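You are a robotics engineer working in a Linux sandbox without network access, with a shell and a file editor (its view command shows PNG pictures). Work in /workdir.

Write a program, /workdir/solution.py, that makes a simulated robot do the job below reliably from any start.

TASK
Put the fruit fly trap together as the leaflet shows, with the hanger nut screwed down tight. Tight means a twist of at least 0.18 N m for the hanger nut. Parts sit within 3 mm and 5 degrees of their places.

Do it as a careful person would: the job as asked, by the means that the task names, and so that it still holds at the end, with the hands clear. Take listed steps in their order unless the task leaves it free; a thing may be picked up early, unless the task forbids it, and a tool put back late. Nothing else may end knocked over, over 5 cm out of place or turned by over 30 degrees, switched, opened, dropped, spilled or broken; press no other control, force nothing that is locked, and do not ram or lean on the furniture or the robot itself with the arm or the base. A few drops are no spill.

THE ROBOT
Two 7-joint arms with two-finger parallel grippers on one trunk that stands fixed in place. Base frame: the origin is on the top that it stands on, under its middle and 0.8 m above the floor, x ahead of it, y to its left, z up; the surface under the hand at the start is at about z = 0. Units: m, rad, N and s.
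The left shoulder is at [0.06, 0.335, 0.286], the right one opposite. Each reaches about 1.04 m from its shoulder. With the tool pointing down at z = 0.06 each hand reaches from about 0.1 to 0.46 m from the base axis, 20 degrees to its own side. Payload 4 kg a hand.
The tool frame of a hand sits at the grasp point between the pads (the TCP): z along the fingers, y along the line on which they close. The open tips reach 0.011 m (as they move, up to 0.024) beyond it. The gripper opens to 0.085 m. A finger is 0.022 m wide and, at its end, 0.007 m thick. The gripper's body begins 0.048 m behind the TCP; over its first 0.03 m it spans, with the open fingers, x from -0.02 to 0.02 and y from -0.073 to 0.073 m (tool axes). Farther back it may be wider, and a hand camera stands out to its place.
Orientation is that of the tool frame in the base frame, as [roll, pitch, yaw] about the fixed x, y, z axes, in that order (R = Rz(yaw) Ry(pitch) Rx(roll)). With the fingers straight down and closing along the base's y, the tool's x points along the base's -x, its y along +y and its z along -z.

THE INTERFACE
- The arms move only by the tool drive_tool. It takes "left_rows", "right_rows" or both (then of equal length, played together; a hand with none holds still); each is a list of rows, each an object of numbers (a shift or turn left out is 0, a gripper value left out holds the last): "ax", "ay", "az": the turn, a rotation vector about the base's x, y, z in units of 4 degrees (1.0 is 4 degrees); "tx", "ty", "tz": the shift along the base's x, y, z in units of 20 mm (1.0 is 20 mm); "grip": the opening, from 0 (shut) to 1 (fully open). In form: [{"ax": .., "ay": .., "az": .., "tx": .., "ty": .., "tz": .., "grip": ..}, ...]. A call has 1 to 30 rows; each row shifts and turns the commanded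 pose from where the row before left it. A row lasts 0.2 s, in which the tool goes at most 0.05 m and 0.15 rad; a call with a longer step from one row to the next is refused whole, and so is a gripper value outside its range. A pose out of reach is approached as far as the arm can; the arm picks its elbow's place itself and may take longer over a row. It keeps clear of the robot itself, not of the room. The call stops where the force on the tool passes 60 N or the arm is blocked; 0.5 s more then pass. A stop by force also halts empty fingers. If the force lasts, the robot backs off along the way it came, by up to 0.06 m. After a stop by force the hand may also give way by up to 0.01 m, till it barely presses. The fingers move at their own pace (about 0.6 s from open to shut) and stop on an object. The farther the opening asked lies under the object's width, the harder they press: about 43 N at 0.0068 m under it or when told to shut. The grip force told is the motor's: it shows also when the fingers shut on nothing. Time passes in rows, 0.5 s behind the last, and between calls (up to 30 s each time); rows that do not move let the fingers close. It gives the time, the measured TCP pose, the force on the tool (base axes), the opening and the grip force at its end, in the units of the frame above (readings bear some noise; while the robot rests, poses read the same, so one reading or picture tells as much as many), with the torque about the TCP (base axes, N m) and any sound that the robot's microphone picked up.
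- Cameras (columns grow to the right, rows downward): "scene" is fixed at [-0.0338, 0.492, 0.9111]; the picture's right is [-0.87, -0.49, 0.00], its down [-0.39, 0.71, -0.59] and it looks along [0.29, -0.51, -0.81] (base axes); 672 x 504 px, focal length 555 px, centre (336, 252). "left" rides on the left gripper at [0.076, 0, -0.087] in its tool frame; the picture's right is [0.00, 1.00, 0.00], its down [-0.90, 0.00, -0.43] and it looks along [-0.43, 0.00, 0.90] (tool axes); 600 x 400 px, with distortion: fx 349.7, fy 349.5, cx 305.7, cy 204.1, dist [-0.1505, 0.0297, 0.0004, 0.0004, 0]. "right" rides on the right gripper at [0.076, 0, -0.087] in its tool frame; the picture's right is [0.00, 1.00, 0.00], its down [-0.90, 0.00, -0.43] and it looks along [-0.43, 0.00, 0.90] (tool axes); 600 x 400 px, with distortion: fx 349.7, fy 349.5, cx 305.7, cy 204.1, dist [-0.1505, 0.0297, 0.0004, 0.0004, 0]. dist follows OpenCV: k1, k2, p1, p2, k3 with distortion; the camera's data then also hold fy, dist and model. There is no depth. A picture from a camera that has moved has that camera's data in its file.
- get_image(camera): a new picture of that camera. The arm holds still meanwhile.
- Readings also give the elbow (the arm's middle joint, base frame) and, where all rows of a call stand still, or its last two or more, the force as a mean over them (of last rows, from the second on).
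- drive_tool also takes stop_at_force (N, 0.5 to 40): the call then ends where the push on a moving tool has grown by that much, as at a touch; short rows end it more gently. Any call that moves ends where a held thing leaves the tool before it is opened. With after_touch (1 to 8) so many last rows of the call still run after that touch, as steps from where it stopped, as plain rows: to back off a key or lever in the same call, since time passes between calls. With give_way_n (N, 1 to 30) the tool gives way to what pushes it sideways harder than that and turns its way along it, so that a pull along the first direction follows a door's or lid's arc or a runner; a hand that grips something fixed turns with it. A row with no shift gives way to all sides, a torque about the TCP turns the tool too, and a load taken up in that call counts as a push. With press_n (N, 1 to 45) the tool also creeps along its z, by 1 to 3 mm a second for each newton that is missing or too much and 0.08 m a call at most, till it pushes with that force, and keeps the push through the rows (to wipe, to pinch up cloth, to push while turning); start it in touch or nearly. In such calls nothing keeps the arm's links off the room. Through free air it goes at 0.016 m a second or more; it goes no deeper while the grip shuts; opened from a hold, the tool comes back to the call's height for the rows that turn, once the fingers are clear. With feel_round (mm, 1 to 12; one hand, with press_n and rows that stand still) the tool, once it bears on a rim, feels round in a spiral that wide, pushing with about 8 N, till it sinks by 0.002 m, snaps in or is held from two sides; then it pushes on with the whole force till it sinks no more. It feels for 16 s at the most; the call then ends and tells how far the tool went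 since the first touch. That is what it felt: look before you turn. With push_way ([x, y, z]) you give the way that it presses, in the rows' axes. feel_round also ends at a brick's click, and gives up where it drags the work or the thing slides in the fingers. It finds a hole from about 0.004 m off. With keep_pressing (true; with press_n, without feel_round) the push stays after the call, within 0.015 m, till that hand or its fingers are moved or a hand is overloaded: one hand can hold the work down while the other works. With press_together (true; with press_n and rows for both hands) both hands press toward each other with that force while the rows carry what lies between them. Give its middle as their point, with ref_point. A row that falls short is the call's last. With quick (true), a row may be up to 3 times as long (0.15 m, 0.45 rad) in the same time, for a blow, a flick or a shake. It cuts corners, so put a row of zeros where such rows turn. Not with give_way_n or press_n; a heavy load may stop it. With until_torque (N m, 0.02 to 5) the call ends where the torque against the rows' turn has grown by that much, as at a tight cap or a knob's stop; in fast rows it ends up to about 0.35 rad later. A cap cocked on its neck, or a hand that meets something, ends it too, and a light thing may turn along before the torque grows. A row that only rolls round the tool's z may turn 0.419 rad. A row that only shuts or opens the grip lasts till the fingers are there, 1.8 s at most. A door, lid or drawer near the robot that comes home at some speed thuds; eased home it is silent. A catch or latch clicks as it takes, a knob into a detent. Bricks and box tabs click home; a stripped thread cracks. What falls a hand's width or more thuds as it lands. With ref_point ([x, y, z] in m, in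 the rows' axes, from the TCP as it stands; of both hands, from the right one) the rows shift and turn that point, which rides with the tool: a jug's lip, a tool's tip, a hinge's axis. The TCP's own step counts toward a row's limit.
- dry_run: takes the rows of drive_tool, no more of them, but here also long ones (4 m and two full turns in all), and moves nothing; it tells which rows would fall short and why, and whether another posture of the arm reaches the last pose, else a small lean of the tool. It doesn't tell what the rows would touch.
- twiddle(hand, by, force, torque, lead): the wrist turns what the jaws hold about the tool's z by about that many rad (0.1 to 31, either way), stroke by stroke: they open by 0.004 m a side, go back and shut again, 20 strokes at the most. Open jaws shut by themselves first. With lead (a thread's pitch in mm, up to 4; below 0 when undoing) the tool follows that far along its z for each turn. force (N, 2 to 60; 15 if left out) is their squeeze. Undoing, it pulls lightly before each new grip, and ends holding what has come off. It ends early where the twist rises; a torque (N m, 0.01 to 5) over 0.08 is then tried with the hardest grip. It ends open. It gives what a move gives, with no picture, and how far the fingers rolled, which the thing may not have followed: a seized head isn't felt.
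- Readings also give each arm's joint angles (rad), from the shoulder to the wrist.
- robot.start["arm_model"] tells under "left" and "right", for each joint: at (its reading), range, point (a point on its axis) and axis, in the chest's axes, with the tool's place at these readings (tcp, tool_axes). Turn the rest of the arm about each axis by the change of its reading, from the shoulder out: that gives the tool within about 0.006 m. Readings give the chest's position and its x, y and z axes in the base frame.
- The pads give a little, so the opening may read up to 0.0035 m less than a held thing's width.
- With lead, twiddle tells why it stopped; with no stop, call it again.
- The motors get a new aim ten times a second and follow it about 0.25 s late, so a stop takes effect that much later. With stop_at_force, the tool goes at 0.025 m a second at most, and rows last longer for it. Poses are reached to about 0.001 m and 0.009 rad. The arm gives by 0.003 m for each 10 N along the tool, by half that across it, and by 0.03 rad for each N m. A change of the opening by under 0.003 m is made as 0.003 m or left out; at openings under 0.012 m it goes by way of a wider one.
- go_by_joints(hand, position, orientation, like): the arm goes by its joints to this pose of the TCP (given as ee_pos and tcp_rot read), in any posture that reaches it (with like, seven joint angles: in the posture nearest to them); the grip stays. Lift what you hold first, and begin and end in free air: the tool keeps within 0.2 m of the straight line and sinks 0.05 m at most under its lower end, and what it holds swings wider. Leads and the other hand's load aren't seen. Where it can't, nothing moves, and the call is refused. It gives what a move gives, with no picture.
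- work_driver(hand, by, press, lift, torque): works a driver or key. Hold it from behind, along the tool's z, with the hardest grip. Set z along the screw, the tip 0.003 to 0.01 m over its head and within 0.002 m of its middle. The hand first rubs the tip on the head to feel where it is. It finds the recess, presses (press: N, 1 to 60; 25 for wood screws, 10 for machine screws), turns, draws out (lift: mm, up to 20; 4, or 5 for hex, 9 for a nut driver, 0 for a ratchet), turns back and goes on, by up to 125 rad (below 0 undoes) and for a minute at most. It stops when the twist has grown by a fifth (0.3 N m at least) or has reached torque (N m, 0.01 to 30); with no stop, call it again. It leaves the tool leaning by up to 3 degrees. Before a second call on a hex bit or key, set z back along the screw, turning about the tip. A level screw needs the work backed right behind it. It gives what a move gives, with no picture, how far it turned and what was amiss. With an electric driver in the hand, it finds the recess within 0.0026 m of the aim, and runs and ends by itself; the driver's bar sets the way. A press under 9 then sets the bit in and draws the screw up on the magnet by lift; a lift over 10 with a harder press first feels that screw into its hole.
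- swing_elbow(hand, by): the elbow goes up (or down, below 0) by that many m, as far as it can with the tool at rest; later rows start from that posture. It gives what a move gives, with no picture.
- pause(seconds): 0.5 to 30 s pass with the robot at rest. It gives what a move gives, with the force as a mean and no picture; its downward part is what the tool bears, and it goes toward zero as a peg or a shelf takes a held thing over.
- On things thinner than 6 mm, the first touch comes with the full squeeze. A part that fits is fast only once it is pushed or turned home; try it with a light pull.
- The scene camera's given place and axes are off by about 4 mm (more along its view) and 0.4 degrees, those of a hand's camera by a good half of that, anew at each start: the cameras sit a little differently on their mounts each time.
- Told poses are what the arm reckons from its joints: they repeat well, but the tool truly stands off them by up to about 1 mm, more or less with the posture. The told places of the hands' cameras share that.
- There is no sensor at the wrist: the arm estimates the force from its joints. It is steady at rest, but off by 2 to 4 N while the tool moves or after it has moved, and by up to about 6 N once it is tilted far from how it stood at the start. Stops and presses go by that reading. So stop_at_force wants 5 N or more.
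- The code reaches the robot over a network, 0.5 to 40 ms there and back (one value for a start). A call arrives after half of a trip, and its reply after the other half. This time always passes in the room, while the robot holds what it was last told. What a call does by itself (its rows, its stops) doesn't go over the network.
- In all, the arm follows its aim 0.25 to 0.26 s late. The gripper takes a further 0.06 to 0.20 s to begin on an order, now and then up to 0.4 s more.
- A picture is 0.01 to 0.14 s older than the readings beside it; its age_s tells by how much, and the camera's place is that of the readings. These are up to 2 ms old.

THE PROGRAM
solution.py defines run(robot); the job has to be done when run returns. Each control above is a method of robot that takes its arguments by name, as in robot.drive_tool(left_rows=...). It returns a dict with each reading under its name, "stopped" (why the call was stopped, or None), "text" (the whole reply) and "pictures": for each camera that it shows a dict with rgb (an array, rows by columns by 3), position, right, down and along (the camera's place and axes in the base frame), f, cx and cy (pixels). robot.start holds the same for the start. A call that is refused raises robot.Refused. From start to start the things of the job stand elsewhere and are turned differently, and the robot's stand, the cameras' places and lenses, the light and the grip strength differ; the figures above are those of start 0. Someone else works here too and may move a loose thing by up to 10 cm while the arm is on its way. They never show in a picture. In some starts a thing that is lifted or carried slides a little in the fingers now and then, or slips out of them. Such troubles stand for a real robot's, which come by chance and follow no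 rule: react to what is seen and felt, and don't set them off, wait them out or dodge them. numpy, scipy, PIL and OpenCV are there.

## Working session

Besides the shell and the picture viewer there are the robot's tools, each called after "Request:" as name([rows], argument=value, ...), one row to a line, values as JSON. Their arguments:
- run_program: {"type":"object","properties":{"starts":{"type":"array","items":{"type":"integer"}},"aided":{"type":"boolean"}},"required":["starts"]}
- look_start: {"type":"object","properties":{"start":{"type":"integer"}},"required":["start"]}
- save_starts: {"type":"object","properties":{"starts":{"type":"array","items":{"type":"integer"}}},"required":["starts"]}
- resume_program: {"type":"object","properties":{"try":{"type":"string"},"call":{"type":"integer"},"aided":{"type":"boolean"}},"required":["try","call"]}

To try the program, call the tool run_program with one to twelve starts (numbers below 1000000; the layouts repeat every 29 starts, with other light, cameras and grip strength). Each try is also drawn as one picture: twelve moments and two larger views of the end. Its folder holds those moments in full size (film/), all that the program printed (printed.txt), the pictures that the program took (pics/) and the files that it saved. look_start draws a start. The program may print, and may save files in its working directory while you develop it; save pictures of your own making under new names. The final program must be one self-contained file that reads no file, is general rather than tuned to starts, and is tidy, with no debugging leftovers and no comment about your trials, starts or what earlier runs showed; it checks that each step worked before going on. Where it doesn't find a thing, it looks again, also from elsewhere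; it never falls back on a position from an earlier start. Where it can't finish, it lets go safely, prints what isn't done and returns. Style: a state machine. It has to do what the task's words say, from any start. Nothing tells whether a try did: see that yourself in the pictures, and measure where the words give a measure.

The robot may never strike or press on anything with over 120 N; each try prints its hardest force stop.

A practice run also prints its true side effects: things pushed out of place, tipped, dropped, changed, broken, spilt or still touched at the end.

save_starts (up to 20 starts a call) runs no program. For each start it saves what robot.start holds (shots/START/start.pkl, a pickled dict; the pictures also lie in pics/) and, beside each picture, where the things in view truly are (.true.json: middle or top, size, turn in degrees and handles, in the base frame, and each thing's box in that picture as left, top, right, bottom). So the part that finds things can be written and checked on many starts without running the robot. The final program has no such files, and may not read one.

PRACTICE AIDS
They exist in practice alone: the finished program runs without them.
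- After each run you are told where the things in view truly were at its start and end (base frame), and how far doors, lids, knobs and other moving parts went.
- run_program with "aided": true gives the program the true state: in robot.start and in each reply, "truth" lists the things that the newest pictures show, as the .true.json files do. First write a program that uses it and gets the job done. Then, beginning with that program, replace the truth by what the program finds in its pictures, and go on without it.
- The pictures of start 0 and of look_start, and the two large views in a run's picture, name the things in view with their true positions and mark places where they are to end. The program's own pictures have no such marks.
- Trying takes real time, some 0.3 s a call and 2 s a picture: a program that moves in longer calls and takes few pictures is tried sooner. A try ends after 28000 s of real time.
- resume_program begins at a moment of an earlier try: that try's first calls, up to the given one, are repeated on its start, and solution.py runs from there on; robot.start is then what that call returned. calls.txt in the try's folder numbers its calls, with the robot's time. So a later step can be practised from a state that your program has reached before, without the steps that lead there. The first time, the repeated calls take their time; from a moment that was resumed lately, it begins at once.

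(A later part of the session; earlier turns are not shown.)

```bash
cd /workdir && cat src/a_geometry.py src/b_shapes.py src/c_vision.py
```

```text
"""Assembles the fruit fly trap: threads its parts onto the base's rod and screws the nut tight.

The parts are turned bodies, so each is found and measured by fitting the outline of its profile
to the edges in the hand cameras' pictures. Grips and arm postures are chosen by reach and
clearance. A state machine takes one part after the other and checks every step.
"""
import copy
import math
from collections import namedtuple
from enum import Enum

import cv2
import numpy as np
from scipy.spatial.transform import Rotation

MM = 0.001
OPEN = 0.085
UP = np.array([0.0, 0.0, 1.0])
BOARD_HALF, BOARD_TOP = np.array([0.095, 0.38]), 0.015
HEADINGS = np.arange(0, 360, 15)
SPINS = Rotation.from_euler("z", HEADINGS[:, None], degrees=True).as_matrix()


# ---------------------------------------------------------------- geometry

class Pose(namedtuple("Pose", "p R")):
    """A frame, or an array of frames: origin p and axes as the columns of R."""

    def __matmul__(self, other):
        return Pose(self.p + (self.R @ other.p[..., None])[..., 0], self.R @ other.R)

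    def inverse(self):
        back = np.swapaxes(self.R, -1, -2)
        return Pose(-(back @ self.p[..., None])[..., 0], back)

    def place(self, points):
        return points @ np.swapaxes(self.R, -1, -2) + self.p[..., None, :]

    def at(self, height):
        return self.p + height * self.R[..., 2]

    def shifted(self, by):
        return Pose(self.p + by, self.R)

    def pick(self, index):
        return Pose(self.p[index], self.R[index])

    def near(self, other, distance, angle):
        return ((np.linalg.norm(self.p - other.p, axis=-1) < distance)
                & (np.linalg.norm(turn_between(self.R, other.R), axis=-1) < angle))

    def tilt(self):
        return math.degrees(math.acos(np.clip(self.R[2, 2], -1, 1)))


def stacked(poses):
    return Pose(np.array([pose.p for pose in poses]), np.array([pose.R for pose in poses]))


def unit(v):
    return v / np.maximum(np.linalg.norm(v, axis=-1, keepdims=True), 1e-12)


def turn(vector):
    return Rotation.from_rotvec(vector).as_matrix()


def turn_between(start, end):
    return Rotation.from_matrix(end @ np.swapaxes(start, -1, -2)).as_rotvec()


def euler(axes, *degrees):
    return Rotation.from_euler(axes, degrees, degrees=True).as_matrix().reshape(3, 3)


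def hand_axes(heading, lean):
    """Tool axes with the fingers down, leaning by `lean` degrees toward the camera's side."""
    return euler("ZYX", heading, -lean, 180)


def heading_of(axes):
    return math.degrees(math.atan2(axes[0, 1], -axes[1, 1]))


def wrapped(degrees):
    return (degrees + 180) % 360 - 180


def fingertip(opening):
    """How far the fingertips reach beyond the TCP at this opening."""
    return math.sqrt(0.0572 ** 2 - (0.0371 - (OPEN - max(opening, 0.011)) / 2) ** 2) - 0.0326


# ---------------------------------------------------------------- the parts

# How each material differs from the grey surroundings in RGB: not at all where that depends on the light.
TINTS = {
    "ground": (0, 0, 0), "red": (1, -0.5, -0.5), "green": (-0.2, 0.4, -0.2), "yellow": (0.5, 0.5, -1),
    "purple": (0.15, -0.35, 0.2), "black": (-0.3, -0.3, -0.3), "steel": (0, 0, 0), "grid": (0, 0, 0), "clear": (0, 0, 0),
}
MATERIALS = list(TINTS)
TINT_TABLE = np.array(list(TINTS.values()))

Outline = namedtuple("Outline", "points tangents tints")


class Shape:
    """A turned body, given as (material, polygon of (radius, height) in mm) sections."""

    def __init__(self, *sections, eye=None):
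        self.sections, self.eye = sections, eye
        sides = [(*a, *b, MATERIALS.index(material), section) for section, (material, polygon) in enumerate(sections)
                 for a, b in zip(polygon, polygon[1:] + polygon[:1]) if a[0] or b[0]]
        table = np.array(sides, float)
        self.r0, self.z0, self.r1, self.z1 = table[:, :4].T * MM
        self.material = table[:, 4].astype(int)
        self.material[(self.material == MATERIALS.index("grid")) & (self.r0 == self.r1)] = MATERIALS.index("black")
        self.solid = self.material != MATERIALS.index("clear")
        self.slope = np.arctan2(self.z1 - self.z0, self.r1 - self.r0)
        self.radius = self.r0.max()
        self.height = (eye[0] + eye[1] + eye[2]) * MM if eye else self.z0.max()
        rings = [(r, z, m, s, a) for r, z, m, s in zip(self.r0, self.z0, self.material, table[:, 5]) if r > 0
                 for a in np.linspace(0, 2 * np.pi, int(np.clip(1500 * r, 14, 56)), endpoint=False)]
        r, z, self.ring_material, self.ring_section, angle = np.array(rings).T
        self.ring_points = np.column_stack([r * np.cos(angle), r * np.sin(angle), z])
        self.bulk = np.vstack([self.ring_points, self.height * UP])
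        self.ring_tangents = np.column_stack([-np.sin(angle), np.cos(angle), 0 * z])

    def raised(self, height):
        return [(material, [(r, z + height / MM) for r, z in polygon]) for material, polygon in self.sections]

    def reversed(self, pose):
        """The pose in which the turned body takes the same room, end for end."""
        return pose @ Pose(self.z0.max() * UP, euler("x", 180))

    def _hits(self, eye, rays, piercing=False):
        """For each ray, the distance to the first side and that side's index (-1: none); piercing rays pass clear sides."""
        rise = self.z1 - self.z0
        flat = np.abs(rise) < 1e-9
        k = (self.r1 - self.r0) / np.where(flat, 1, rise)
        dx, dy, dz = rays.T[:, :, None]
        r_eye = self.r0 + k * (eye[2] - self.z0)
        a = dx * dx + dy * dy - (k * dz) ** 2
        b = eye[0] * dx + eye[1] * dy - r_eye * k * dz
        c = eye[0] ** 2 + eye[1] ** 2 - r_eye ** 2
        with np.errstate(invalid="ignore", divide="ignore"):
            root = np.sqrt(b * b - a * c)
            t = np.where(flat, (self.z0 - eye[2]) / dz, [(-b - root) / a, (-b + root) / a])
            share = np.where(flat, (np.hypot(eye[0] + t * dx, eye[1] + t * dy) - self.r0) / (self.r1 - self.r0),
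                             (eye[2] + t * dz - self.z0) / rise)
            t = np.where((t > 0) & (share >= 0) & (share <= 1) & (self.solid | ~np.c_[piercing]), t, np.inf).min(0)
        distance = t.min(1)
        return distance, np.where(np.isfinite(distance), t.argmin(1), -1)

    def _flanks(self, eye):
        """Points on the lines along which the cylinders and cones turn away from the eye."""
        found = [np.empty((0, 7))]
        for r0, z0, r1, z1, material in zip(self.r0, self.z0, self.r1, self.z1, self.material):
            if abs(z1 - z0) < 6 * MM:
                continue
            cosine = (r0 + (r1 - r0) * (eye[2] - z0) / (z1 - z0)) / max(math.hypot(*eye[:2]), 1e-9)
            if abs(cosine) < 0.97:
                count = int(min(abs(z1 - z0) / (3 * MM), 16) * math.hypot(*unit(eye)[:2])) + 2
                share = (np.arange(count)[:, None] + 0.5) / count
                for angle in math.atan2(eye[1], eye[0]) + np.array([-1, 1]) * math.acos(cosine):
                    a, b = (np.array([r * math.cos(angle), r * math.sin(angle), z]) for r, z in ((r0, z0), (r1, z1)))
                    found.append(np.c_[a + share * (b - a), np.tile([*unit(b - a), material], (count, 1))])
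        return np.vstack(found)

    def _eye_outline(self, eye):
        """Both edges of the ring that stands on the nut in its x-z plane."""
        height, radius, wire = np.array(self.eye) * MM
        angle = np.radians(np.arange(-30, 211, 12))
        middle = np.column_stack([radius * np.cos(angle), 0 * angle, height + radius * np.sin(angle)])
        along = np.column_stack([-np.sin(angle), 0 * angle, np.cos(angle)])
        side = unit(np.cross(middle - eye, along))
        points, along = np.vstack([middle - wire * side, middle + wire * side]), np.vstack([along, -along])
        distance, behind = self._hits(eye, unit(points - eye))
        gaps = np.linalg.norm(np.cross(middle[None] - eye, unit(points - eye)[:, None]), axis=2).min(1)
        seen = (distance > np.linalg.norm(points - eye, axis=1)) & (gaps > 0.8 * wire)
        tints = np.where(behind[:, None] < 0, TINTS["black"], 0.0)
        return points[seen], along[seen], tints[seen]

    def outline(self, eye):
        """The edges seen from the eye (in the body's frame), with the change of tint across each."""
        flanks = self._flanks(eye)
        points, tangents = np.vstack([self.ring_points, flanks[:, :3]]), np.vstack([self.ring_tangents, flanks[:, 3:6]])
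        clear = np.r_[self.ring_material, flanks[:, 6]] == MATERIALS.index("clear")
        side = 0.2 * MM * unit(np.cross(points - eye, tangents))
        (far_a, a), (far_b, b) = (self._hits(eye, unit(points + s * side - eye), clear) for s in (-1, 1))
        seen = np.maximum(far_a, far_b) > np.linalg.norm(points - eye, axis=1) - MM
        material_a, material_b = (np.where(i < 0, 0, self.material[i]) for i in (a, b))
        alike = (material_a == material_b) & ((a < 0) | (np.abs(np.sin(self.slope[a] - self.slope[b])) < 0.2))
        tints = np.where(clear[:, None], 0.0, TINT_TABLE[material_b] - TINT_TABLE[material_a])
        keep = seen & (clear | ~alike)
        parts = [(points[keep], tangents[keep], tints[keep])] + ([self._eye_outline(eye)] if self.eye else [])
        points, tangents, tints = (np.vstack(column) for column in zip(*parts))
        return Outline(points, tangents, unit(tints))


def tube(inner, outer, bottom, top):
    return [(inner, bottom), (outer, bottom), (outer, top), (inner, top)]


# A way to hold a part: the hand's lean from the part's axis (degrees), the height on the part and
# the distance from its axis of the point held, how far behind the fingertips that point lies,
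# the part's width there, the opening with which the fingers go round it, the hand's roll (degrees)
# away from closing across the axis, and which of the tool's axes has to lie about level.
Grip = namedtuple("Grip", "lean height aside depth width opening roll level", defaults=(0, 1))
FINGERTIPS = Grip(0, 0.0, 0.0, 0.0, 0.0, 0.0)

# How a part shows from above: its colour or pattern, at which height and between which radii.
Cue = namedtuple("Cue", "kind level inner outer")

# seat: the height of its foot above the base's when it is in place.  short: how far above its seat
# the hand stops lowering it.  tilts: how it may come to rest.  sure, seated: the support that its
# outline needs to be believed where it lies about, and on its seat.  grips: those with which it
# can go onto the rod.  handling: those with which it can only be moved or stood up.
Part = namedtuple("Part", "name shape seat short tilts cues sure seated grips handling two_ended", defaults=((), (), False))


def grips(leans, *millimetres):
    return tuple(Grip(lean, *np.array(millimetres) * MM) for lean in leans)


def endwise(length, depth=4):
    """The grips on both ends of a part that lies on its flank."""
    return tuple(Grip(90, *np.array([length / 2, 0, depth, length, length + 15]) * MM, roll) for roll in (90, -90))


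def by_the_rim(lean, height, reach, thickness):
    """The grips on both faces of a disc's rim, the fingertips `reach` short of its axis."""
    return tuple(Grip(lean, *np.array([height, 0, -reach, thickness, thickness + 24]) * MM, roll, 0) for roll in (90, -90))


BASE = Part(
    "base", Shape(("red", [(0, 0), (48.9, 0), (48.9, 35.5), (46.3, 35.5), (46.3, 29.5), (42.3, 29.5), (41, 3), (9, 3),
                           (9, 16), (0, 16)]), ("steel", tube(0, 3.7, 16, 157))),
    seat=0.0, short=0.0, tilts=(0,), cues=[Cue("red", 0.025, 0, 0.049)], sure=0.45, seated=0.27)
STRAINER = Part(
    "strainer disc", Shape(("grid", tube(4.3, 10.3, 0, 24)),
                           *(("grid", tube(r - 1.3, r + 1.3, 0, 2.6)) for r in (16.2, 23.6, 31.1, 38.7))),
    seat=0.016, short=0.004, tilts=(0, 14, 144, 180), cues=[Cue("rings", 0.002, 0.013, 0.041)], sure=0.3, seated=0.33,
    grips=grips((37, 46), 21, 0, 10, 20.5, 40),
    handling=grips((18, 0, -18), 18, 0, 8, 20.5, 40) + by_the_rim(90, 1.3, 24, 2.6))
HOLDER = Part(
    "lure holder", Shape(("yellow", [(4.4, 0), (20.7, 0), (20.7, 20), (17.8, 20), (17.8, 2.8), (4.4, 2.8)])),
    seat=0.04, short=0.0, tilts=(0, 35, 90, 145, 180), cues=[Cue("yellow", 0.012, 0, 0.021)], sure=0.45, seated=0.35,
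    grips=grips((37, 46, 55), 16, 0, 9, 42, 60),
    handling=grips((18, 0, -18, -35, 70, 90, 110), 14, 0, 7, 42, 60) + grips((128, 137, 146), 6, 0, 7, 42, 60) + endwise(20))
RING = Part(
    "lure ring", Shape(("purple", [(4.3, 0), (14.2, 0), (15, 0.8), (15, 31.2), (14.2, 32), (4.3, 32)])),
    seat=0.043, short=0.007, tilts=(0, 45, 90), cues=[Cue("purple", 0.018, 0, 0.017)], sure=0.36, seated=0.38,
    grips=grips((37, 46, 55), 27, 0, 8, 29.5, 48),
    handling=grips((18, 0, -18, -35, 68, 90, -60, -75), 22, 0, 6, 29.5, 46) + endwise(32), two_ended=True)
SLEEVE = Part(
    "sleeve", Shape(("clear", tube(41.8, 44.4, 0, 68))),
    seat=0.03, short=0.0, tilts=(0, 10, 90), cues=[Cue("rings", 0.068, 0.04, 0.046), Cue("haze", 0.04, 0.035, 0.07)],
    sure=0.36, seated=0.53, grips=grips((22,), 58, 43.6, 9, 4.5, 22) + grips((22,), 58, -43.6, 9, 4.5, 22),
    handling=grips((0, 34), 58, 43.6, 9, 4.5, 22) + grips((0, 34), 58, -43.6, 9, 4.5, 22) + endwise(68, -30), two_ended=True)
PLATE = Part(
    "entry plate", Shape(("red", [(4.3, 0), (41, 0), (41, 7.5), (48, 7.5), (48, 9), (12.6, 9), (12.6, 32), (4.3, 32)])),
    seat=0.092, short=0.0, tilts=(0, 12, 147, 180), cues=[Cue("red", 0.01, 0, 0.048)], sure=0.5, seated=0.45,
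    grips=grips((37, 46), 28, 0, 10, 25, 44),
    handling=grips((18, 0, -18), 25, 0, 8, 25, 44) + by_the_rim(90, 4.5, 27, 9))
SHIELD = Part(
    "rain shield", Shape(("green", [(4.3, 14), (55, 0), (57.8, 0), (57.8, 2.2), (11.6, 16.2), (11.6, 36), (4.3, 36)])),
    seat=0.11, short=0.0, tilts=(0, 10, 144, 180), cues=[Cue("green", 0.008, 0, 0.058)], sure=0.35, seated=0.35,
    grips=grips((37, 46), 33, 0, 10, 24.5, 44),
    handling=grips((18, 0, -18), 31, 0, 8, 24.5, 44) + by_the_rim(107, 18, 42, 2.8))
NUT = Part(
    "hanger nut", Shape(("black", [(4, 0), (13.9, 0), (13.9, 16), (12, 17.8), (0, 17.8), (0, 12), (4, 12)]), eye=(26, 8.5, 2.3)),
    seat=0.146, short=0.007, tilts=(0, 90, 118), cues=[Cue("dark", 0.014, 0, 0.016)], sure=0.52, seated=0.4,
    grips=grips((0,), 27, 0, 8, 4.8, 38),
    handling=(grips((55, 64, -26, -35), 14.5, 0, 6, 27.4, 43)
              + grips((77, 90, 105, 120, 133, 145, -60, -75, -90, -108, -125), 9, 0, 5, 27.4, 41) + endwise(36.8)))
ORDER = (STRAINER, HOLDER, RING, SLEEVE, PLATE, SHIELD, NUT)
DISCS = (STRAINER, PLATE, SHIELD)


# ---------------------------------------------------------------- seeing

# A finger as boxes: half thickness, from and to outward of its pad, from and to behind its tip.
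FINGER_BOXES = np.array([(12, -0.5, 9.5, 45, -1.5), (12, 0, 16, 45, 10), (15, 0, 25, 62, 37), (12, 15, 38, 90, 45),
                         (12, 30, 58, 95, 52), (21, -1, 22, 95, 52)]) * MM


def told_camera(picture):
    return Pose(np.array(picture["position"]), np.column_stack([picture[k] for k in ("right", "down", "along")]))


class Sight:
    """What a hand's camera takes in from one place, with its own fingers in the way."""

    def __init__(self, picture, camera, hand, opening):
        self.picture, self.camera, self.hand, self.opening = picture, camera, hand, opening
        self.focal = np.array([picture["f"], picture.get("fy", picture["f"])])
        self.centre = np.array([picture["cx"], picture["cy"]]) - 0.5
        self.lens = np.array(picture.get("dist", np.zeros(5)), float)
        self.size = np.array(picture["rgb"].shape[1::-1])
        self.hidden = np.zeros(self.size[::-1], np.uint8)

    def without(self, things):
        """The same sight, less the parts of the picture that these (shape, pose) pairs cover."""
        rest = copy.copy(self)
        rest.hidden = self.hidden.copy()
        for shape, pose in things:
            pixels = self.project(pose.place(shape.ring_points)).astype(np.int32)
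            for section in np.unique(shape.ring_section[shape.ring_material != MATERIALS.index("clear")]):
                hull = cv2.convexHull(pixels[shape.ring_section == section])
                cv2.fillConvexPoly(rest.hidden, hull, 1)
                cv2.polylines(rest.hidden, [hull], True, 1, 8)
        return rest

    def project(self, points):
        seen = (points - self.camera.p) @ self.camera.R
        x, y = np.moveaxis(seen[..., :2] / np.maximum(seen[..., 2:], 0.01), -1, 0)
        k1, k2, p1, p2, k3 = self.lens
        r2 = np.minimum(x * x + y * y, 2.0)
        gain = 1 + r2 * (k1 + r2 * (k2 + r2 * k3))
        bent = [x * gain + 2 * p1 * x * y + p2 * (r2 + 2 * x * x), y * gain + p1 * (r2 + 2 * y * y) + 2 * p2 * x * y]
        return np.stack(bent, -1) * self.focal + self.centre

    def shows(self, points):
        """Which points lie in the picture and not behind a finger."""
        pixels = self.project(points)
        seen = ((pixels > 4) & (pixels < self.size - 5)).all(-1) & (sample(self.hidden, pixels) == 0)
        eye, ends = (self.camera.p - self.hand.p) @ self.hand.R, (points - self.hand.p) @ self.hand.R
        half, tip = self.opening / 2, fingertip(self.opening)
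        for side in (-1, 1):
            for thick, inner, outer, back, front in FINGER_BOXES:
                box = np.array([(-thick, side * (half + inner), tip - back), (thick, side * (half + outer), tip - front)])
                with np.errstate(divide="ignore", invalid="ignore"):
                    a, b = ((corner - eye) / (ends - eye) for corner in box)
                seen &= np.minimum(a, b).max(-1) > np.minimum(np.maximum(a, b).min(-1), 1.05)
        return seen

    def edges_of(self, shape, pose):
        """The shape's visible edge points, their normals in the picture and the tints across them."""
        outline = shape.outline((self.camera.p - pose.p) @ pose.R)
        points = pose.place(outline.points)
        seen = self.shows(points)
        along = unit(self.project(points + 1e-4 * outline.tangents @ pose.R.T) - self.project(points))
        return outline.points[seen], (along[:, ::-1] * (-1, 1))[seen], outline.tints[seen]


class View(Sight):
    """A sight with its picture."""

    def __init__(self, picture, camera, hand, opening):
        super().__init__(picture, camera, hand, opening)
        rgb = picture["rgb"].astype(np.float32)
        cast = np.median((rgb[::4, ::4] + 1) / (rgb[::4, ::4].mean(2, keepdims=True) + 1), axis=(0, 1))
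        self.smooth = cv2.GaussianBlur(rgb / np.clip(cast, 0.9, 1.1), (0, 0), 0.7)
        self.lifted = 20 * np.sqrt(self.smooth + 5)
        self.tones = np.log(cv2.GaussianBlur(self.smooth, (0, 0), 2) + 10)

    def contrast(self, pixels, normals, tints, reach):
        """The expected kind of colour step across each edge point, in grey levels."""
        a, b = (sample(self.lifted, pixels + s * reach * normals) for s in (-1, 1))
        step = b - a
        plain = 0.6 * np.linalg.norm(step, axis=-1)
        return np.where(tints.any(-1), np.maximum((step * tints).sum(-1), 0), plain)


def sample(image, pixels):
    grid = pixels.reshape(-1, pixels.shape[-2], 2).astype(np.float32)
    values = cv2.remap(image, grid, None, cv2.INTER_LINEAR, borderMode=cv2.BORDER_REPLICATE)
    return values.reshape(pixels.shape[:-1] + image.shape[2:])


def strength(contrast):
    return contrast ** 2 / (contrast ** 2 + 7.0 ** 2)


def nearest_edges(view, pixels, normals, tints, spread):
    """Along each normal, the distance to the likeliest edge and that edge's strength."""
    offsets = np.arange(-2.5 * spread - 1, 2.5 * spread + 1.01, 0.5)
    line = pixels[:, None] + offsets[:, None] * normals[:, None]
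    sideways = (normals[:, ::-1] * (-1, 1))[:, None]
    profile = sum(view.contrast(line + s * sideways, normals[:, None], tints[:, None], 0.9) for s in (-1, 0, 1)) / 3
    before, here, after = profile[:, :-2], profile[:, 1:-1], profile[:, 2:]
    merit = np.sqrt(here) * ((here >= before) & (here > after)) * np.exp(-0.5 * (offsets[1:-1] / spread) ** 2)
    best = np.arange(len(pixels)), merit.argmax(1)
    fraction = 0.25 * (before - after)[best] / np.minimum((before - 2 * here + after)[best], -1e-6)
    return offsets[1:-1][best[1]] + np.clip(fraction, -0.25, 0.25), strength(here[best]) * (merit[best] > 0)


# support: the share of the outline that has an edge under it.  evidence: also grows with the
# outline's length.  mount: how the camera sits off its told place, where that was left free.
Fit = namedtuple("Fit", "pose support evidence mount", defaults=(None,))
NOTHING = Fit(None, 0.0, -np.inf)


def fit(views, shape, pose, slack, frame=np.eye(3), spreads=(4, 3, 2, 1.5, 1, 1)):
    """Moves the pose till the outline lies on the pictures' edges.

    slack gives how far it may be off: three shifts (m) and three turns (degrees) in `frame`,
    and after them, to calibrate the camera, the same for its mount.
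    """
    scale = np.reshape(slack, (-1, 2, 3)) * [[1], [math.pi / 180]]
    count, pivot = scale.size, pose.at(shape.height / 2)

    def moved(change):
        (shift, spin), *mount = scale * change.reshape(scale.shape)
        spin = turn(frame @ spin)
        return (Pose(pivot + frame @ shift + spin @ (pose.p - pivot), spin @ pose.R),
                *(Pose(shift, turn(spin)) for shift, spin in mount))

    def apparent(view, poses, mounts=None):
        return poses if mounts is None else view.camera @ (view.camera @ mounts).inverse() @ poses

    change = np.zeros(count)
    for spread in spreads:
        found = []
        trials = [stacked(poses) for poses in zip(*map(moved, change + 0.01 * np.eye(count + 1, count, -1)))]
        for view in views:
            poses = apparent(view, *trials)
            points, normals, tints = view.edges_of(shape, poses.pick(0))
            if len(points):
                pixels = view.project(poses.place(points))
                slopes = ((pixels[1:] - pixels[0]) * normals).sum(-1).T / 0.01
                found.append(np.column_stack([*nearest_edges(view, pixels[0], normals, tints, spread),
                                              np.where(tints.any(1), 1.0, 0.5), slopes]))
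        if sum(map(len, found)) < 15:
            return NOTHING._replace(pose=pose)
        found = np.vstack(found)
        (offsets, strengths, worth), slopes = found[:, :3].T, found[:, 3:]
        step = np.zeros(count)
        for _ in range(4):
            agree = strengths * worth / (1 + ((offsets - slopes @ step) / (0.6 * spread)) ** 2) ** 2
            weighted = slopes.T * agree * 300 * len(views) / worth.sum() / spread
            step = np.linalg.solve(weighted @ slopes + np.eye(count), weighted @ offsets - change)
        change += step
    backed = strengths * np.exp(-0.5 * (offsets - slopes @ step) ** 2)
    best, *mount = moved(change)
    return Fit(best, np.average(backed, weights=worth), worth @ (backed - 0.3), *mount)
```

```bash
cd /workdir && cat src/d_find.py src/e_arm.py
```

```text
# ---------------------------------------------------------------- finding

CELL = 0.0015


def shift_grid(across, step, axes=np.eye(3)[:2]):
    line = np.arange(-math.ceil(across / step), math.ceil(across / step) + 1) * step
    return np.stack(np.meshgrid(line, line), -1).reshape(-1, 2) @ axes


def scan(views, shape, pose, across, axes=np.eye(3)[:2]):
    """The best of the places near this pose, the turn left as it is."""
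    pixel = min(np.linalg.norm(pose.p - view.camera.p) / view.focal[0] for view in views)
    shifts, supports = shift_grid(across, 2.2 * pixel, axes), []
    for view in views:
        points, normals, tints = view.edges_of(shape, pose)
        if len(points) >= 15:
            thinned = slice(None, None, len(points) // 200 + 1)
            pixels = view.project(pose.place(points[thinned]) + shifts[:, None])
            contrast = view.contrast(pixels, normals[thinned], tints[thinned], 1.5)
            supports.append(np.average(strength(contrast / 2), 1, np.where(tints[thinned].any(1), 1.0, 0.5)))
    if not supports:
        return NOTHING._replace(pose=pose)
    support = np.mean(supports, 0)
    return Fit(pose.shifted(shifts[support.argmax()]), support.max(), 0.0)


def ring_kernel(inner, outer):
    reach = math.ceil(outer / CELL)
    x, y = np.mgrid[-reach:reach + 1, -reach:reach + 1] * CELL
    ring = (np.hypot(x, y) >= inner) & (np.hypot(x, y) <= outer)
    return (ring / ring.sum()).astype(np.float32), np.arctan2(y, x).astype(np.float32)


def cue_map(rgb, seen, cue):
    """How much each cell of a picture from straight above looks like the middle of a part."""
    grey = rgb.mean(2)
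    if cue.kind == "rings":
        dx, dy = (cv2.Sobel(grey, cv2.CV_32F, *order, scale=0.25) for order in ((0, 1), (1, 0)))
        edge, way = strength(np.hypot(dx, dy)) * seen, 2 * np.arctan2(dy, dx)
        ring, bearing = ring_kernel(cue.inner, cue.outer)
        return 2 * sum(cv2.filter2D(edge * wave(way), -1, ring * wave(2 * bearing)) for wave in (np.cos, np.sin))
    if cue.kind == "haze":
        green = np.log((rgb[..., 1] + 10) / (rgb[..., 0] + 10))
        green = np.clip((green - np.median(green[seen > 0.5]) if (seen > 0.5).any() else 0 * green) / 0.04, -0.5, 1) * seen
        inside, round_it = (cv2.filter2D(green, -1, ring_kernel(*radii)[0]) for radii in ((0, cue.inner), (0.8 * cue.outer, cue.outer)))
        return inside - round_it
    if cue.kind == "dark":
        level = np.log(grey + 10)
        disc = (ring_kernel(0, 1.5 * cue.outer)[0] > 0).astype(np.uint8)
        likely = np.clip(cv2.morphologyEx(level, cv2.MORPH_BLACKHAT, disc) / 0.7, 0, 1.3)
    else:
        chroma = rgb - grey[..., None]
        hue = unit(chroma) @ unit(np.array(TINTS[cue.kind]) - np.mean(TINTS[cue.kind]))
        likely = np.clip((hue - 0.75) / 0.15, 0, 1) * np.clip(np.linalg.norm(chroma, axis=2) / (grey + 30) / 0.12 - 0.5, 0, 1)
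    return cv2.GaussianBlur((likely * seen).astype(np.float32), (0, 0), 0.5 * cue.outer / CELL)


def likely_places(views, cue, bench, low, high):
    """A few places between these corners where the cue is strongest."""
    xs, ys = (np.arange(a - 0.04, b + 0.04, CELL) for a, b in zip(low, high))
    cells = np.stack(np.meshgrid(xs, ys, [BOARD_TOP + cue.level], indexing="ij"), -1)[:, :, 0]
    seen = [cv2.resize(view.shows(cells[::3, ::3]).astype(np.float32), cells.shape[1::-1]) for view in views]
    heat = sum(cue_map(sample(view.smooth, view.project(cells)), mask, cue) for view, mask in zip(views, seen))
    heat /= np.maximum(cv2.GaussianBlur(sum(seen), (0, 0), 0.5 * cue.outer / CELL), 1)
    peaks = (heat == cv2.dilate(heat, np.ones((15, 15)))) & (heat > 0.2)
    peaks &= ((cells[..., :2] > low) & (cells[..., :2] < high)).all(-1)
    peaks[peaks] = bench.may_hold(cells[peaks])
    order = np.argsort(-heat[peaks])[:4]
    return cells[peaks][order[heat[peaks][order] > 0.5 * heat[peaks].max(initial=0)]]


def resting(shape, axes, xy, level):
    """The pose in which a shape with these axes rests on the level, its middle over xy."""
    middle = axes[:, 2] * shape.height / 2
    return Pose(np.r_[xy[:2] - middle[:2], level - (shape.ring_points @ axes[2]).min()], axes)


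def settled(axes):
    """These axes, turned the short way till the z axis stands upright or lies level."""
    tilt = math.acos(np.clip(axes[2, 2], -1, 1))
    return turn(unit(np.cross(UP, axes[:, 2])) * (round(tilt / (math.pi / 2)) * math.pi / 2 - tilt)) @ axes


def landed(shape, pose, level=BOARD_TOP):
    """The pose on its foot or flank that a shape takes from this one."""
    return resting(shape, settled(pose.R), pose.at(shape.height / 2), level)


def resting_axes(part, tilt):
    """The ways in which a part may lie about at this tilt."""
    ends = 180 if part.two_ended and tilt == 90 else 360
    bearings = range(0, ends, 15 if tilt == 90 else 30 if tilt > 90 else 45) if tilt % 180 else (0,)
    spins = range(30, 181, 60 if tilt else 30) if part.shape.eye else (0,)
    return [euler("ZYZ", bearing, tilt, spin) for bearing in bearings for spin in spins]


def measure(views, part, pose, bench):
    """Fits a part freely, and again on its foot or flank where it may well rest like that."""
    spin = 20 if part.shape.eye else 0.01
    tilt = 8 if len(part.tilts) > 1 else 0.3
    free = fit(views, part.shape, pose, (0.004, 0.004, 0.004, tilt, tilt, spin), pose.R)
    rest = 90 * round(free.pose.tilt() / 90)
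    if abs(rest - free.pose.tilt()) > 20:
        return free
    rested = landed(part.shape, free.pose, bench.level(free.pose.at(part.shape.height / 2)))
    if rest == 90:
        frame = np.column_stack([rested.R[:, 2], np.cross(UP, rested.R[:, 2]), UP])
        flat = fit(views, part.shape, rested, (0.004, 0.004, 0.0003, spin, 0.1, 8), frame)
    else:
        flat = fit(views, part.shape, rested, (0.004, 0.004, 0.0003, 0.01, 0.01, spin))
    return flat if flat.support > 0.8 * free.support else free


def veiled(view, shape, pose):
    """The share of a clear shape's silhouette along which the picture is a little greener inside, and not much darker."""
    hull = cv2.convexHull(view.project(pose.place(shape.ring_points)).astype(np.int32))
    rim = np.argwhere(cv2.polylines(np.zeros_like(view.hidden), [hull], True, 1) > view.hidden)[:, ::-1]
    if len(rim) < 50:
        return 0.0
    middle = view.project(pose.at(shape.height / 2))
    inside, outside = (sample(view.tones, middle + scale * (rim - middle)) for scale in (0.88, 1.1))
    step = inside - outside
    return np.mean((step[:, 1] - step[:, 0] > 0.005) & (step.mean(1) > -0.2))


def examine(views, part, cue, place, bench):
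    """The best account of the part at about this place, however it may lie."""
    shape = part.shape
    views = [view for view in views if view.shows(place + shift_grid(shape.radius, 0.005)).mean() > 0.4]
    if not views:
        return NOTHING

    def judged(found):
        """A clear part on its flank has edges too faint to go by alone."""
        if shape.solid.any() or abs(found.pose.tilt() - 90) > 45:
            return found
        return found._replace(support=found.support + 0.6 * (np.mean([veiled(view, shape, found.pose) for view in views]) - 0.55))

    def scanned(axes):
        pose, ray = resting(shape, axes, place, bench.level(place)), place - np.mean([view.camera.p for view in views], 0)
        slip = ray * (pose.at(min(cue.level, shape.height))[2] - place[2]) / ray[2]
        return judged(scan(views, shape, pose.shifted(slip * (1, 1, 0)), 0.014))

    def best_from(poses, *fits):
        fits = [*fits, *(judged(measure(views, part, pose, bench)) for pose in poses)]
        return max((found for found in fits if bench.may_bear(shape, found.pose)), default=NOTHING,
                   key=lambda found: found.support * (1.1 if abs(wrapped(4 * found.pose.tilt())) < 4 else 1))

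    starts = []
    for tilt in part.tilts:
        tried = sorted(map(scanned, resting_axes(part, tilt)), key=lambda found: -found.support)
        starts += [found.pose for found in tried[:2 + len(tried) // 10]]
    best = best_from(starts)
    if best is NOTHING:
        return best
    alike = [best.pose @ Pose(np.zeros(3), euler("z", spin)) for spin in ((0, 60, 120) if shape.eye else (0,))]
    best = best_from(alike + [shape.reversed(pose) for pose in alike if 20 < pose.tilt() < 160], best)
    share = max(view.shows(best.pose.place(shape.ring_points)).mean() for view in views)
    return best._replace(support=best.support * min(share / 0.7, 1) * (1 if len(views) > 1 else 0.85))


def search(views, part, bench, low, high):
    """The best account of the part anywhere between these corners."""
    fits = (examine(views, part, cue, place, bench) for cue in part.cues if views
            for place in likely_places(views, cue, bench, low, high))
    return max(fits, key=lambda found: found.support, default=NOTHING)


def in_the_hand(view, shape, pose):
    """The best account of a held part that may have slid or pivoted between the pads since it was in this pose."""
    hand = view.hand
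    pivoted = [hand @ Pose(np.zeros(3), euler("y", angle)) @ hand.inverse() @ pose for angle in (0, -4, 4, -8, 8, -13, 13)]
    slid = [scan([view], shape, start.shifted(-by * MM * UP), 0.004, hand.R.T[::2]).pose for start in pivoted for by in (-6, 0, 5, 10)]

    def merit(found):
        moved = np.linalg.norm(found.pose.at(0.8 * shape.height) - pose.at(0.8 * shape.height))
        turned = np.linalg.norm(turn_between(pose.R, found.pose.R))
        return found.support * (1 - 15 * moved - 0.03 * turned / shape.radius)

    return max((fit([view], shape, start, (0.0015, 0.0007, 0.0015, 0.5, 3.0, 0.5), hand.R) for start in pivoted + slid), key=merit)


def in_place(part, pose, trap):
    return np.abs(pose.p - trap.at(part.seat)).max() < 0.003 and pose.tilt() < 4


def on_the_rod(views, part, trap):
    """The best account of the part on its seat, stuck above it or cocked, the seat given the benefit of the doubt."""
    shape = part.shape
    slack = (0.0007, 0.0007, 0.0015, 0.6, 0.6, 15 if shape.eye else 0.01)
    fits = [fit(views, shape, Pose(trap.at(part.seat + lift), euler("z", spin)), slack)
            for lift in (0, 0.006, 0.012) for spin in (range(0, 180, 30) if shape.eye else (0,))]
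    for tilt in (8, 15, 24) if part is SLEEVE else ():
        for spin in SPINS[::3]:
            cocked = resting(shape, spin @ euler("y", tilt), trap.p, trap.p[2] + part.seat - tilt * 0.4 * MM)
            fits.append(fit(views, shape, scan(views, shape, cocked, 0.01).pose, (0.003, 0.003, 0.003, 4, 4, 0.01), cocked.R))
    return max(fits, key=lambda found: found.support * (1.15 if in_place(part, found.pose, trap) else 1))


def board_middle(views, guess):
    """Where the board's outline, dark against the bench, fits best near this guess."""
    middle, shifts = np.r_[guess[:2], BOARD_TOP], np.arange(-0.11, 0.11, 0.002)
    for axis in (0, 1):
        across, along = np.eye(3)[axis], np.eye(3)[1 - axis]
        lines = middle + np.linspace(-0.9, 0.9, 40)[:, None] * BOARD_HALF[1 - axis] * along + shifts[:, None, None] * across
        score = np.zeros(len(shifts))
        for view in views:
            for side in (-1, 1):
                inner, outer = (lines + side * (BOARD_HALF[axis] + gap) * across for gap in (-0.004, 0.004))
                dark, light = (np.log(sample(view.smooth, view.project(line)).mean(-1) + 10) for line in (inner, outer))
                score += (np.clip(light - dark, 0, 0.4) * view.shows(inner) * view.shows(outer)).sum(1)
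        middle += across * np.average(shifts, weights=score >= 0.9 * score.max())
    return middle[:2]



# ---------------------------------------------------------------- the arms

class Trouble(Exception):
    """A step did not come off."""


class Chain:
    """One arm's kinematics, worked out for many postures at once."""

    def __init__(self, model, chest):
        self.rest, self.limits = np.array(model["at"]), np.array(model["range"])
        self.points, self.axes = np.array(model["point"]) + chest, unit(np.array(model["axis"]))
        self.tool = Pose(np.array(model["tcp"]) + chest, np.array(model["tool_axes"]).T)
        self.shoulder = np.r_[self.points[0, :2], self.points[1, 2]]
        self.upper, self.fore = (np.linalg.norm(self.points[i + 2] - self.points[i]) for i in (1, 3))
        self.hand = (self.tool.p - self.points[5]) @ self.tool.R[:, 2]
        self.sense = np.sign(self.axes[0, 2])

    def forward(self, joints):
        """The tool's poses, and the joints' points and axes."""
        frame, points, axes = Pose(np.zeros(3), np.eye(3)), [], []
        for point, axis, angle in zip(self.points, self.axes, (joints - self.rest).T):
            spin = turn(angle[:, None] * axis)
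            frame = frame @ Pose(point - spin @ point, spin)
            points.append(frame.p + frame.R @ point)
            axes.append(frame.R @ axis)
        return frame @ self.tool, np.stack(points, 1), np.stack(axes, 1)

    def _guess(self, goals):
        """Postures with the elbow straight up over the line from shoulder to wrist."""
        span = goals.at(-self.hand) - self.shoulder
        length = np.clip(np.linalg.norm(span, axis=1), 0.25, self.upper + self.fore - 0.01)
        bearing = np.arctan2(span[:, 1], span[:, 0])
        raised = np.arccos((self.upper ** 2 + length ** 2 - self.fore ** 2) / (2 * self.upper * length))
        joints = np.zeros((len(span), 7))
        joints[:, 0] = self.sense * bearing
        joints[:, 1] = np.arccos(unit(span)[:, 2]) - raised
        joints[:, 3] = np.arccos((length ** 2 - self.upper ** 2 - self.fore ** 2) / (2 * self.upper * self.fore))
        joints[:, 5] = 0.7
        heading = np.arctan2(goals.R[:, 0, 1], -goals.R[:, 1, 1])
        joints[:, 6] = self.sense * np.radians(wrapped(np.degrees(heading - bearing)))
        return joints

    def solve(self, goals, guess=None):
        """Postures for these tool poses, and the strain of each (inf where out of reach)."""
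        joints = self._guess(goals) if guess is None else guess.copy()
        middle, half = self.limits.mean(1), np.diff(self.limits).ravel() / 2
        for iteration in range(36):
            tool, points, axes = self.forward(joints)
            miss = np.c_[goals.p - tool.p, 0.3 * turn_between(tool.R, goals.R)]
            columns = np.concatenate([np.cross(axes, tool.p[:, None] - points), 0.3 * axes], 2)
            rows = np.swapaxes(columns, 1, 2)
            wish = -0.3 * ((joints - middle) / half) ** 7
            wish[:, :3] += 0.6 * np.cross(axes[:, :3], points[:, 3:4] - points[:, :3])[..., 2]
            wish *= iteration < 26
            left = miss[..., None] - rows @ wish[..., None]
            step = wish + (columns @ np.linalg.solve(rows @ columns + 2e-4 * np.eye(6), left))[..., 0]
            step *= np.minimum(1, 0.4 / np.abs(step).max(1, keepdims=True).clip(1e-9))
            joints = np.clip(joints + step, self.limits[:, 0] + 0.08, self.limits[:, 1] - 0.08)
        strain = (((joints - middle) / (0.92 * half)) ** 10).sum(1) + 10 * np.maximum(0.45 - points[:, 3, 2], 0)
        strain += 1.5 * np.exp(-(joints[:, 5] / 0.4) ** 2)
        return joints, np.where(np.linalg.norm(miss, axis=1) < 0.002, strain, np.inf)


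class Arm:
    """One arm with its gripper and camera. `aim` is the pose last ordered, `pose` the one measured."""

    TRAVEL_HEIGHT = 0.265

    def __init__(self, robot, name):
        self.robot, self.name = robot, name
        self.chain = Chain(robot.start["arm_model"][name], np.array(robot.start["chest position"]))
        self._read(robot.start)
        self.aim, self.mount_error = self.pose, Pose(np.zeros(3), np.eye(3))
        self.picture = robot.start["pictures"][name]
        self.mount = self.pose.inverse() @ told_camera(self.picture)
        self.side = np.sign(self.chain.shoulder[1])
        self.parking = Pose(np.array([0.1, 0.6 * self.side, 0.38]), hand_axes(0, 0))

    @property
    def parked(self):
        return np.linalg.norm(self.pose.p - self.parking.p) < 0.01

    def _read(self, reply):
        told = {key[len(self.name) + 1:]: value for key, value in reply.items() if key.startswith(self.name + "_")}
        self.pose = Pose(np.array(told["ee_pos"]), Rotation.from_euler("xyz", told["tcp_rot"]).as_matrix())
        self.joints, self.opening = np.array(told["joint angles"]), told["opening"]
        self.force, self.torque = np.array(told["contact_force"]), np.array(told["torque"])

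    def drive(self, rows, **options):
        """Plays rows; tells why they were stopped, or None."""
        for first in range(0, len(rows), 30):
            reply = self.robot.drive_tool(**{self.name + "_rows": rows[first:first + 30]}, **options)
            self._read(reply)
            if reply["stopped"] or "press_n" in options:
                self.aim = self.pose
            if reply["stopped"]:
                return reply["stopped"]
        return None

    def slide(self, *goals, step=0.04, **options):
        """Goes through the poses in straight lines, as far as it gets; tells why it was stopped, or None."""
        rows = []
        for goal in goals:
            shift, spin = goal.p - self.aim.p, turn_between(self.aim.R, goal.R)
            count = max(math.ceil(max(np.linalg.norm(shift) / step, np.linalg.norm(spin) / 0.13)), 1)
            rows += [row(shift / count, spin / count)] * count
            self.aim = goal
        stopped = self.drive(rows + [{}], **options)
        if not self.pose.near(self.aim, 0.003, 0.03):
            self.aim = self.pose
        return stopped

    def head_for(self, *goals, **options):
        """As slide, where nothing may get in the way."""
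        stopped = self.slide(*goals, **options)
        if stopped:
            raise Trouble(f"the {self.name} arm was stopped: {stopped}")

    def reach(self, *goals, **options):
        """As head_for, where it has to get all the way."""
        self.head_for(*goals, **options)
        self.confirm(goals[-1])

    def confirm(self, goal):
        if not self.pose.near(goal, 0.005, 0.05):
            raise Trouble(f"the {self.name} arm fell short of its goal")

    def creep(self, goal, step=0.005, force=6):
        """Goes slowly toward the pose till it is stopped twice at the same place; tells whether it was."""
        stops = []
        while self.slide(goal, step=step, stop_at_force=force):
            if len(stops) == 2 or any(self.pose.near(stop, 0.003, 0.1) for stop in stops):
                return True
            stops.append(self.pose)
        self.confirm(goal)
        return False

    def lower(self, distance, step=0.005):
        return self.creep(self.aim.shifted(-distance * UP), step)

    def twist(self, degrees, press, **options):
        """Turns clockwise about the vertical while pressing down; tells why it was stopped, or None."""
        count = math.ceil(degrees / 10)
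        return self.drive([row(np.zeros(3), -math.radians(degrees / count) * UP)] * count + [{}], press_n=press, **options)

    def high(self, pose):
        return pose.shifted(np.maximum(self.TRAVEL_HEIGHT - pose.p[..., 2:], 0) * UP)

    def rise(self):
        if self.aim.p[2] < self.TRAVEL_HEIGHT - 0.005:
            self.head_for(self.high(self.aim), step=0.025)

    def swing(self, goal, posture):
        """Goes by the joints into this posture, or by rows that turn the hand the same way round."""
        try:
            reply = self.robot.go_by_joints(hand=self.name, position=goal.p.tolist(), like=posture.tolist(),
                                            orientation=Rotation.from_matrix(goal.R).as_euler("xyz").tolist())
        except self.robot.Refused:
            share = np.linspace(0, 1, 9)[1:-1, None]
            swept = self.chain.forward(self.joints + share * (posture - self.joints))[0].R
            self.head_for(*map(Pose, self.aim.p + share * (goal.p - self.aim.p), swept), goal)
            return
        self._read(reply)
        self.aim = goal if np.linalg.norm(self.pose.p - goal.p) < 0.003 else self.pose
        if reply["stopped"]:
            raise Trouble(f"the {self.name} arm was stopped: {reply['stopped']}")

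    def grip(self, opening):
        self.drive([{"grip": opening / OPEN}])

    def holds(self, grip):
        return -0.0035 < self.opening - grip.width < 0.0025

    def look(self):
        picture = self.robot.get_image(camera=self.name)["pictures"][self.name]
        return View(picture, told_camera(picture) @ self.mount_error, self.pose, self.opening)

    def would_see(self, hand, points):
        """The share of these points that the camera would show with the open hand in this pose."""
        return Sight(self.picture, hand @ self.mount, hand, OPEN).shows(points).mean()

    def facing(self, target, height, axes, pixel):
        """The hand's pose at this height that puts the target at this place in the picture (in focal lengths)."""
        ray, start = axes @ self.mount.R @ np.r_[pixel, 1], target - axes @ self.mount.p
        return Pose(start + ray * (height - start[..., 2:]) / ray[..., 2:], axes)


def row(shift, spin):
    values = np.r_[shift / 0.02, np.degrees(spin) / 4]
    return dict(zip(("tx", "ty", "tz", "ax", "ay", "az"), values.tolist()))
```

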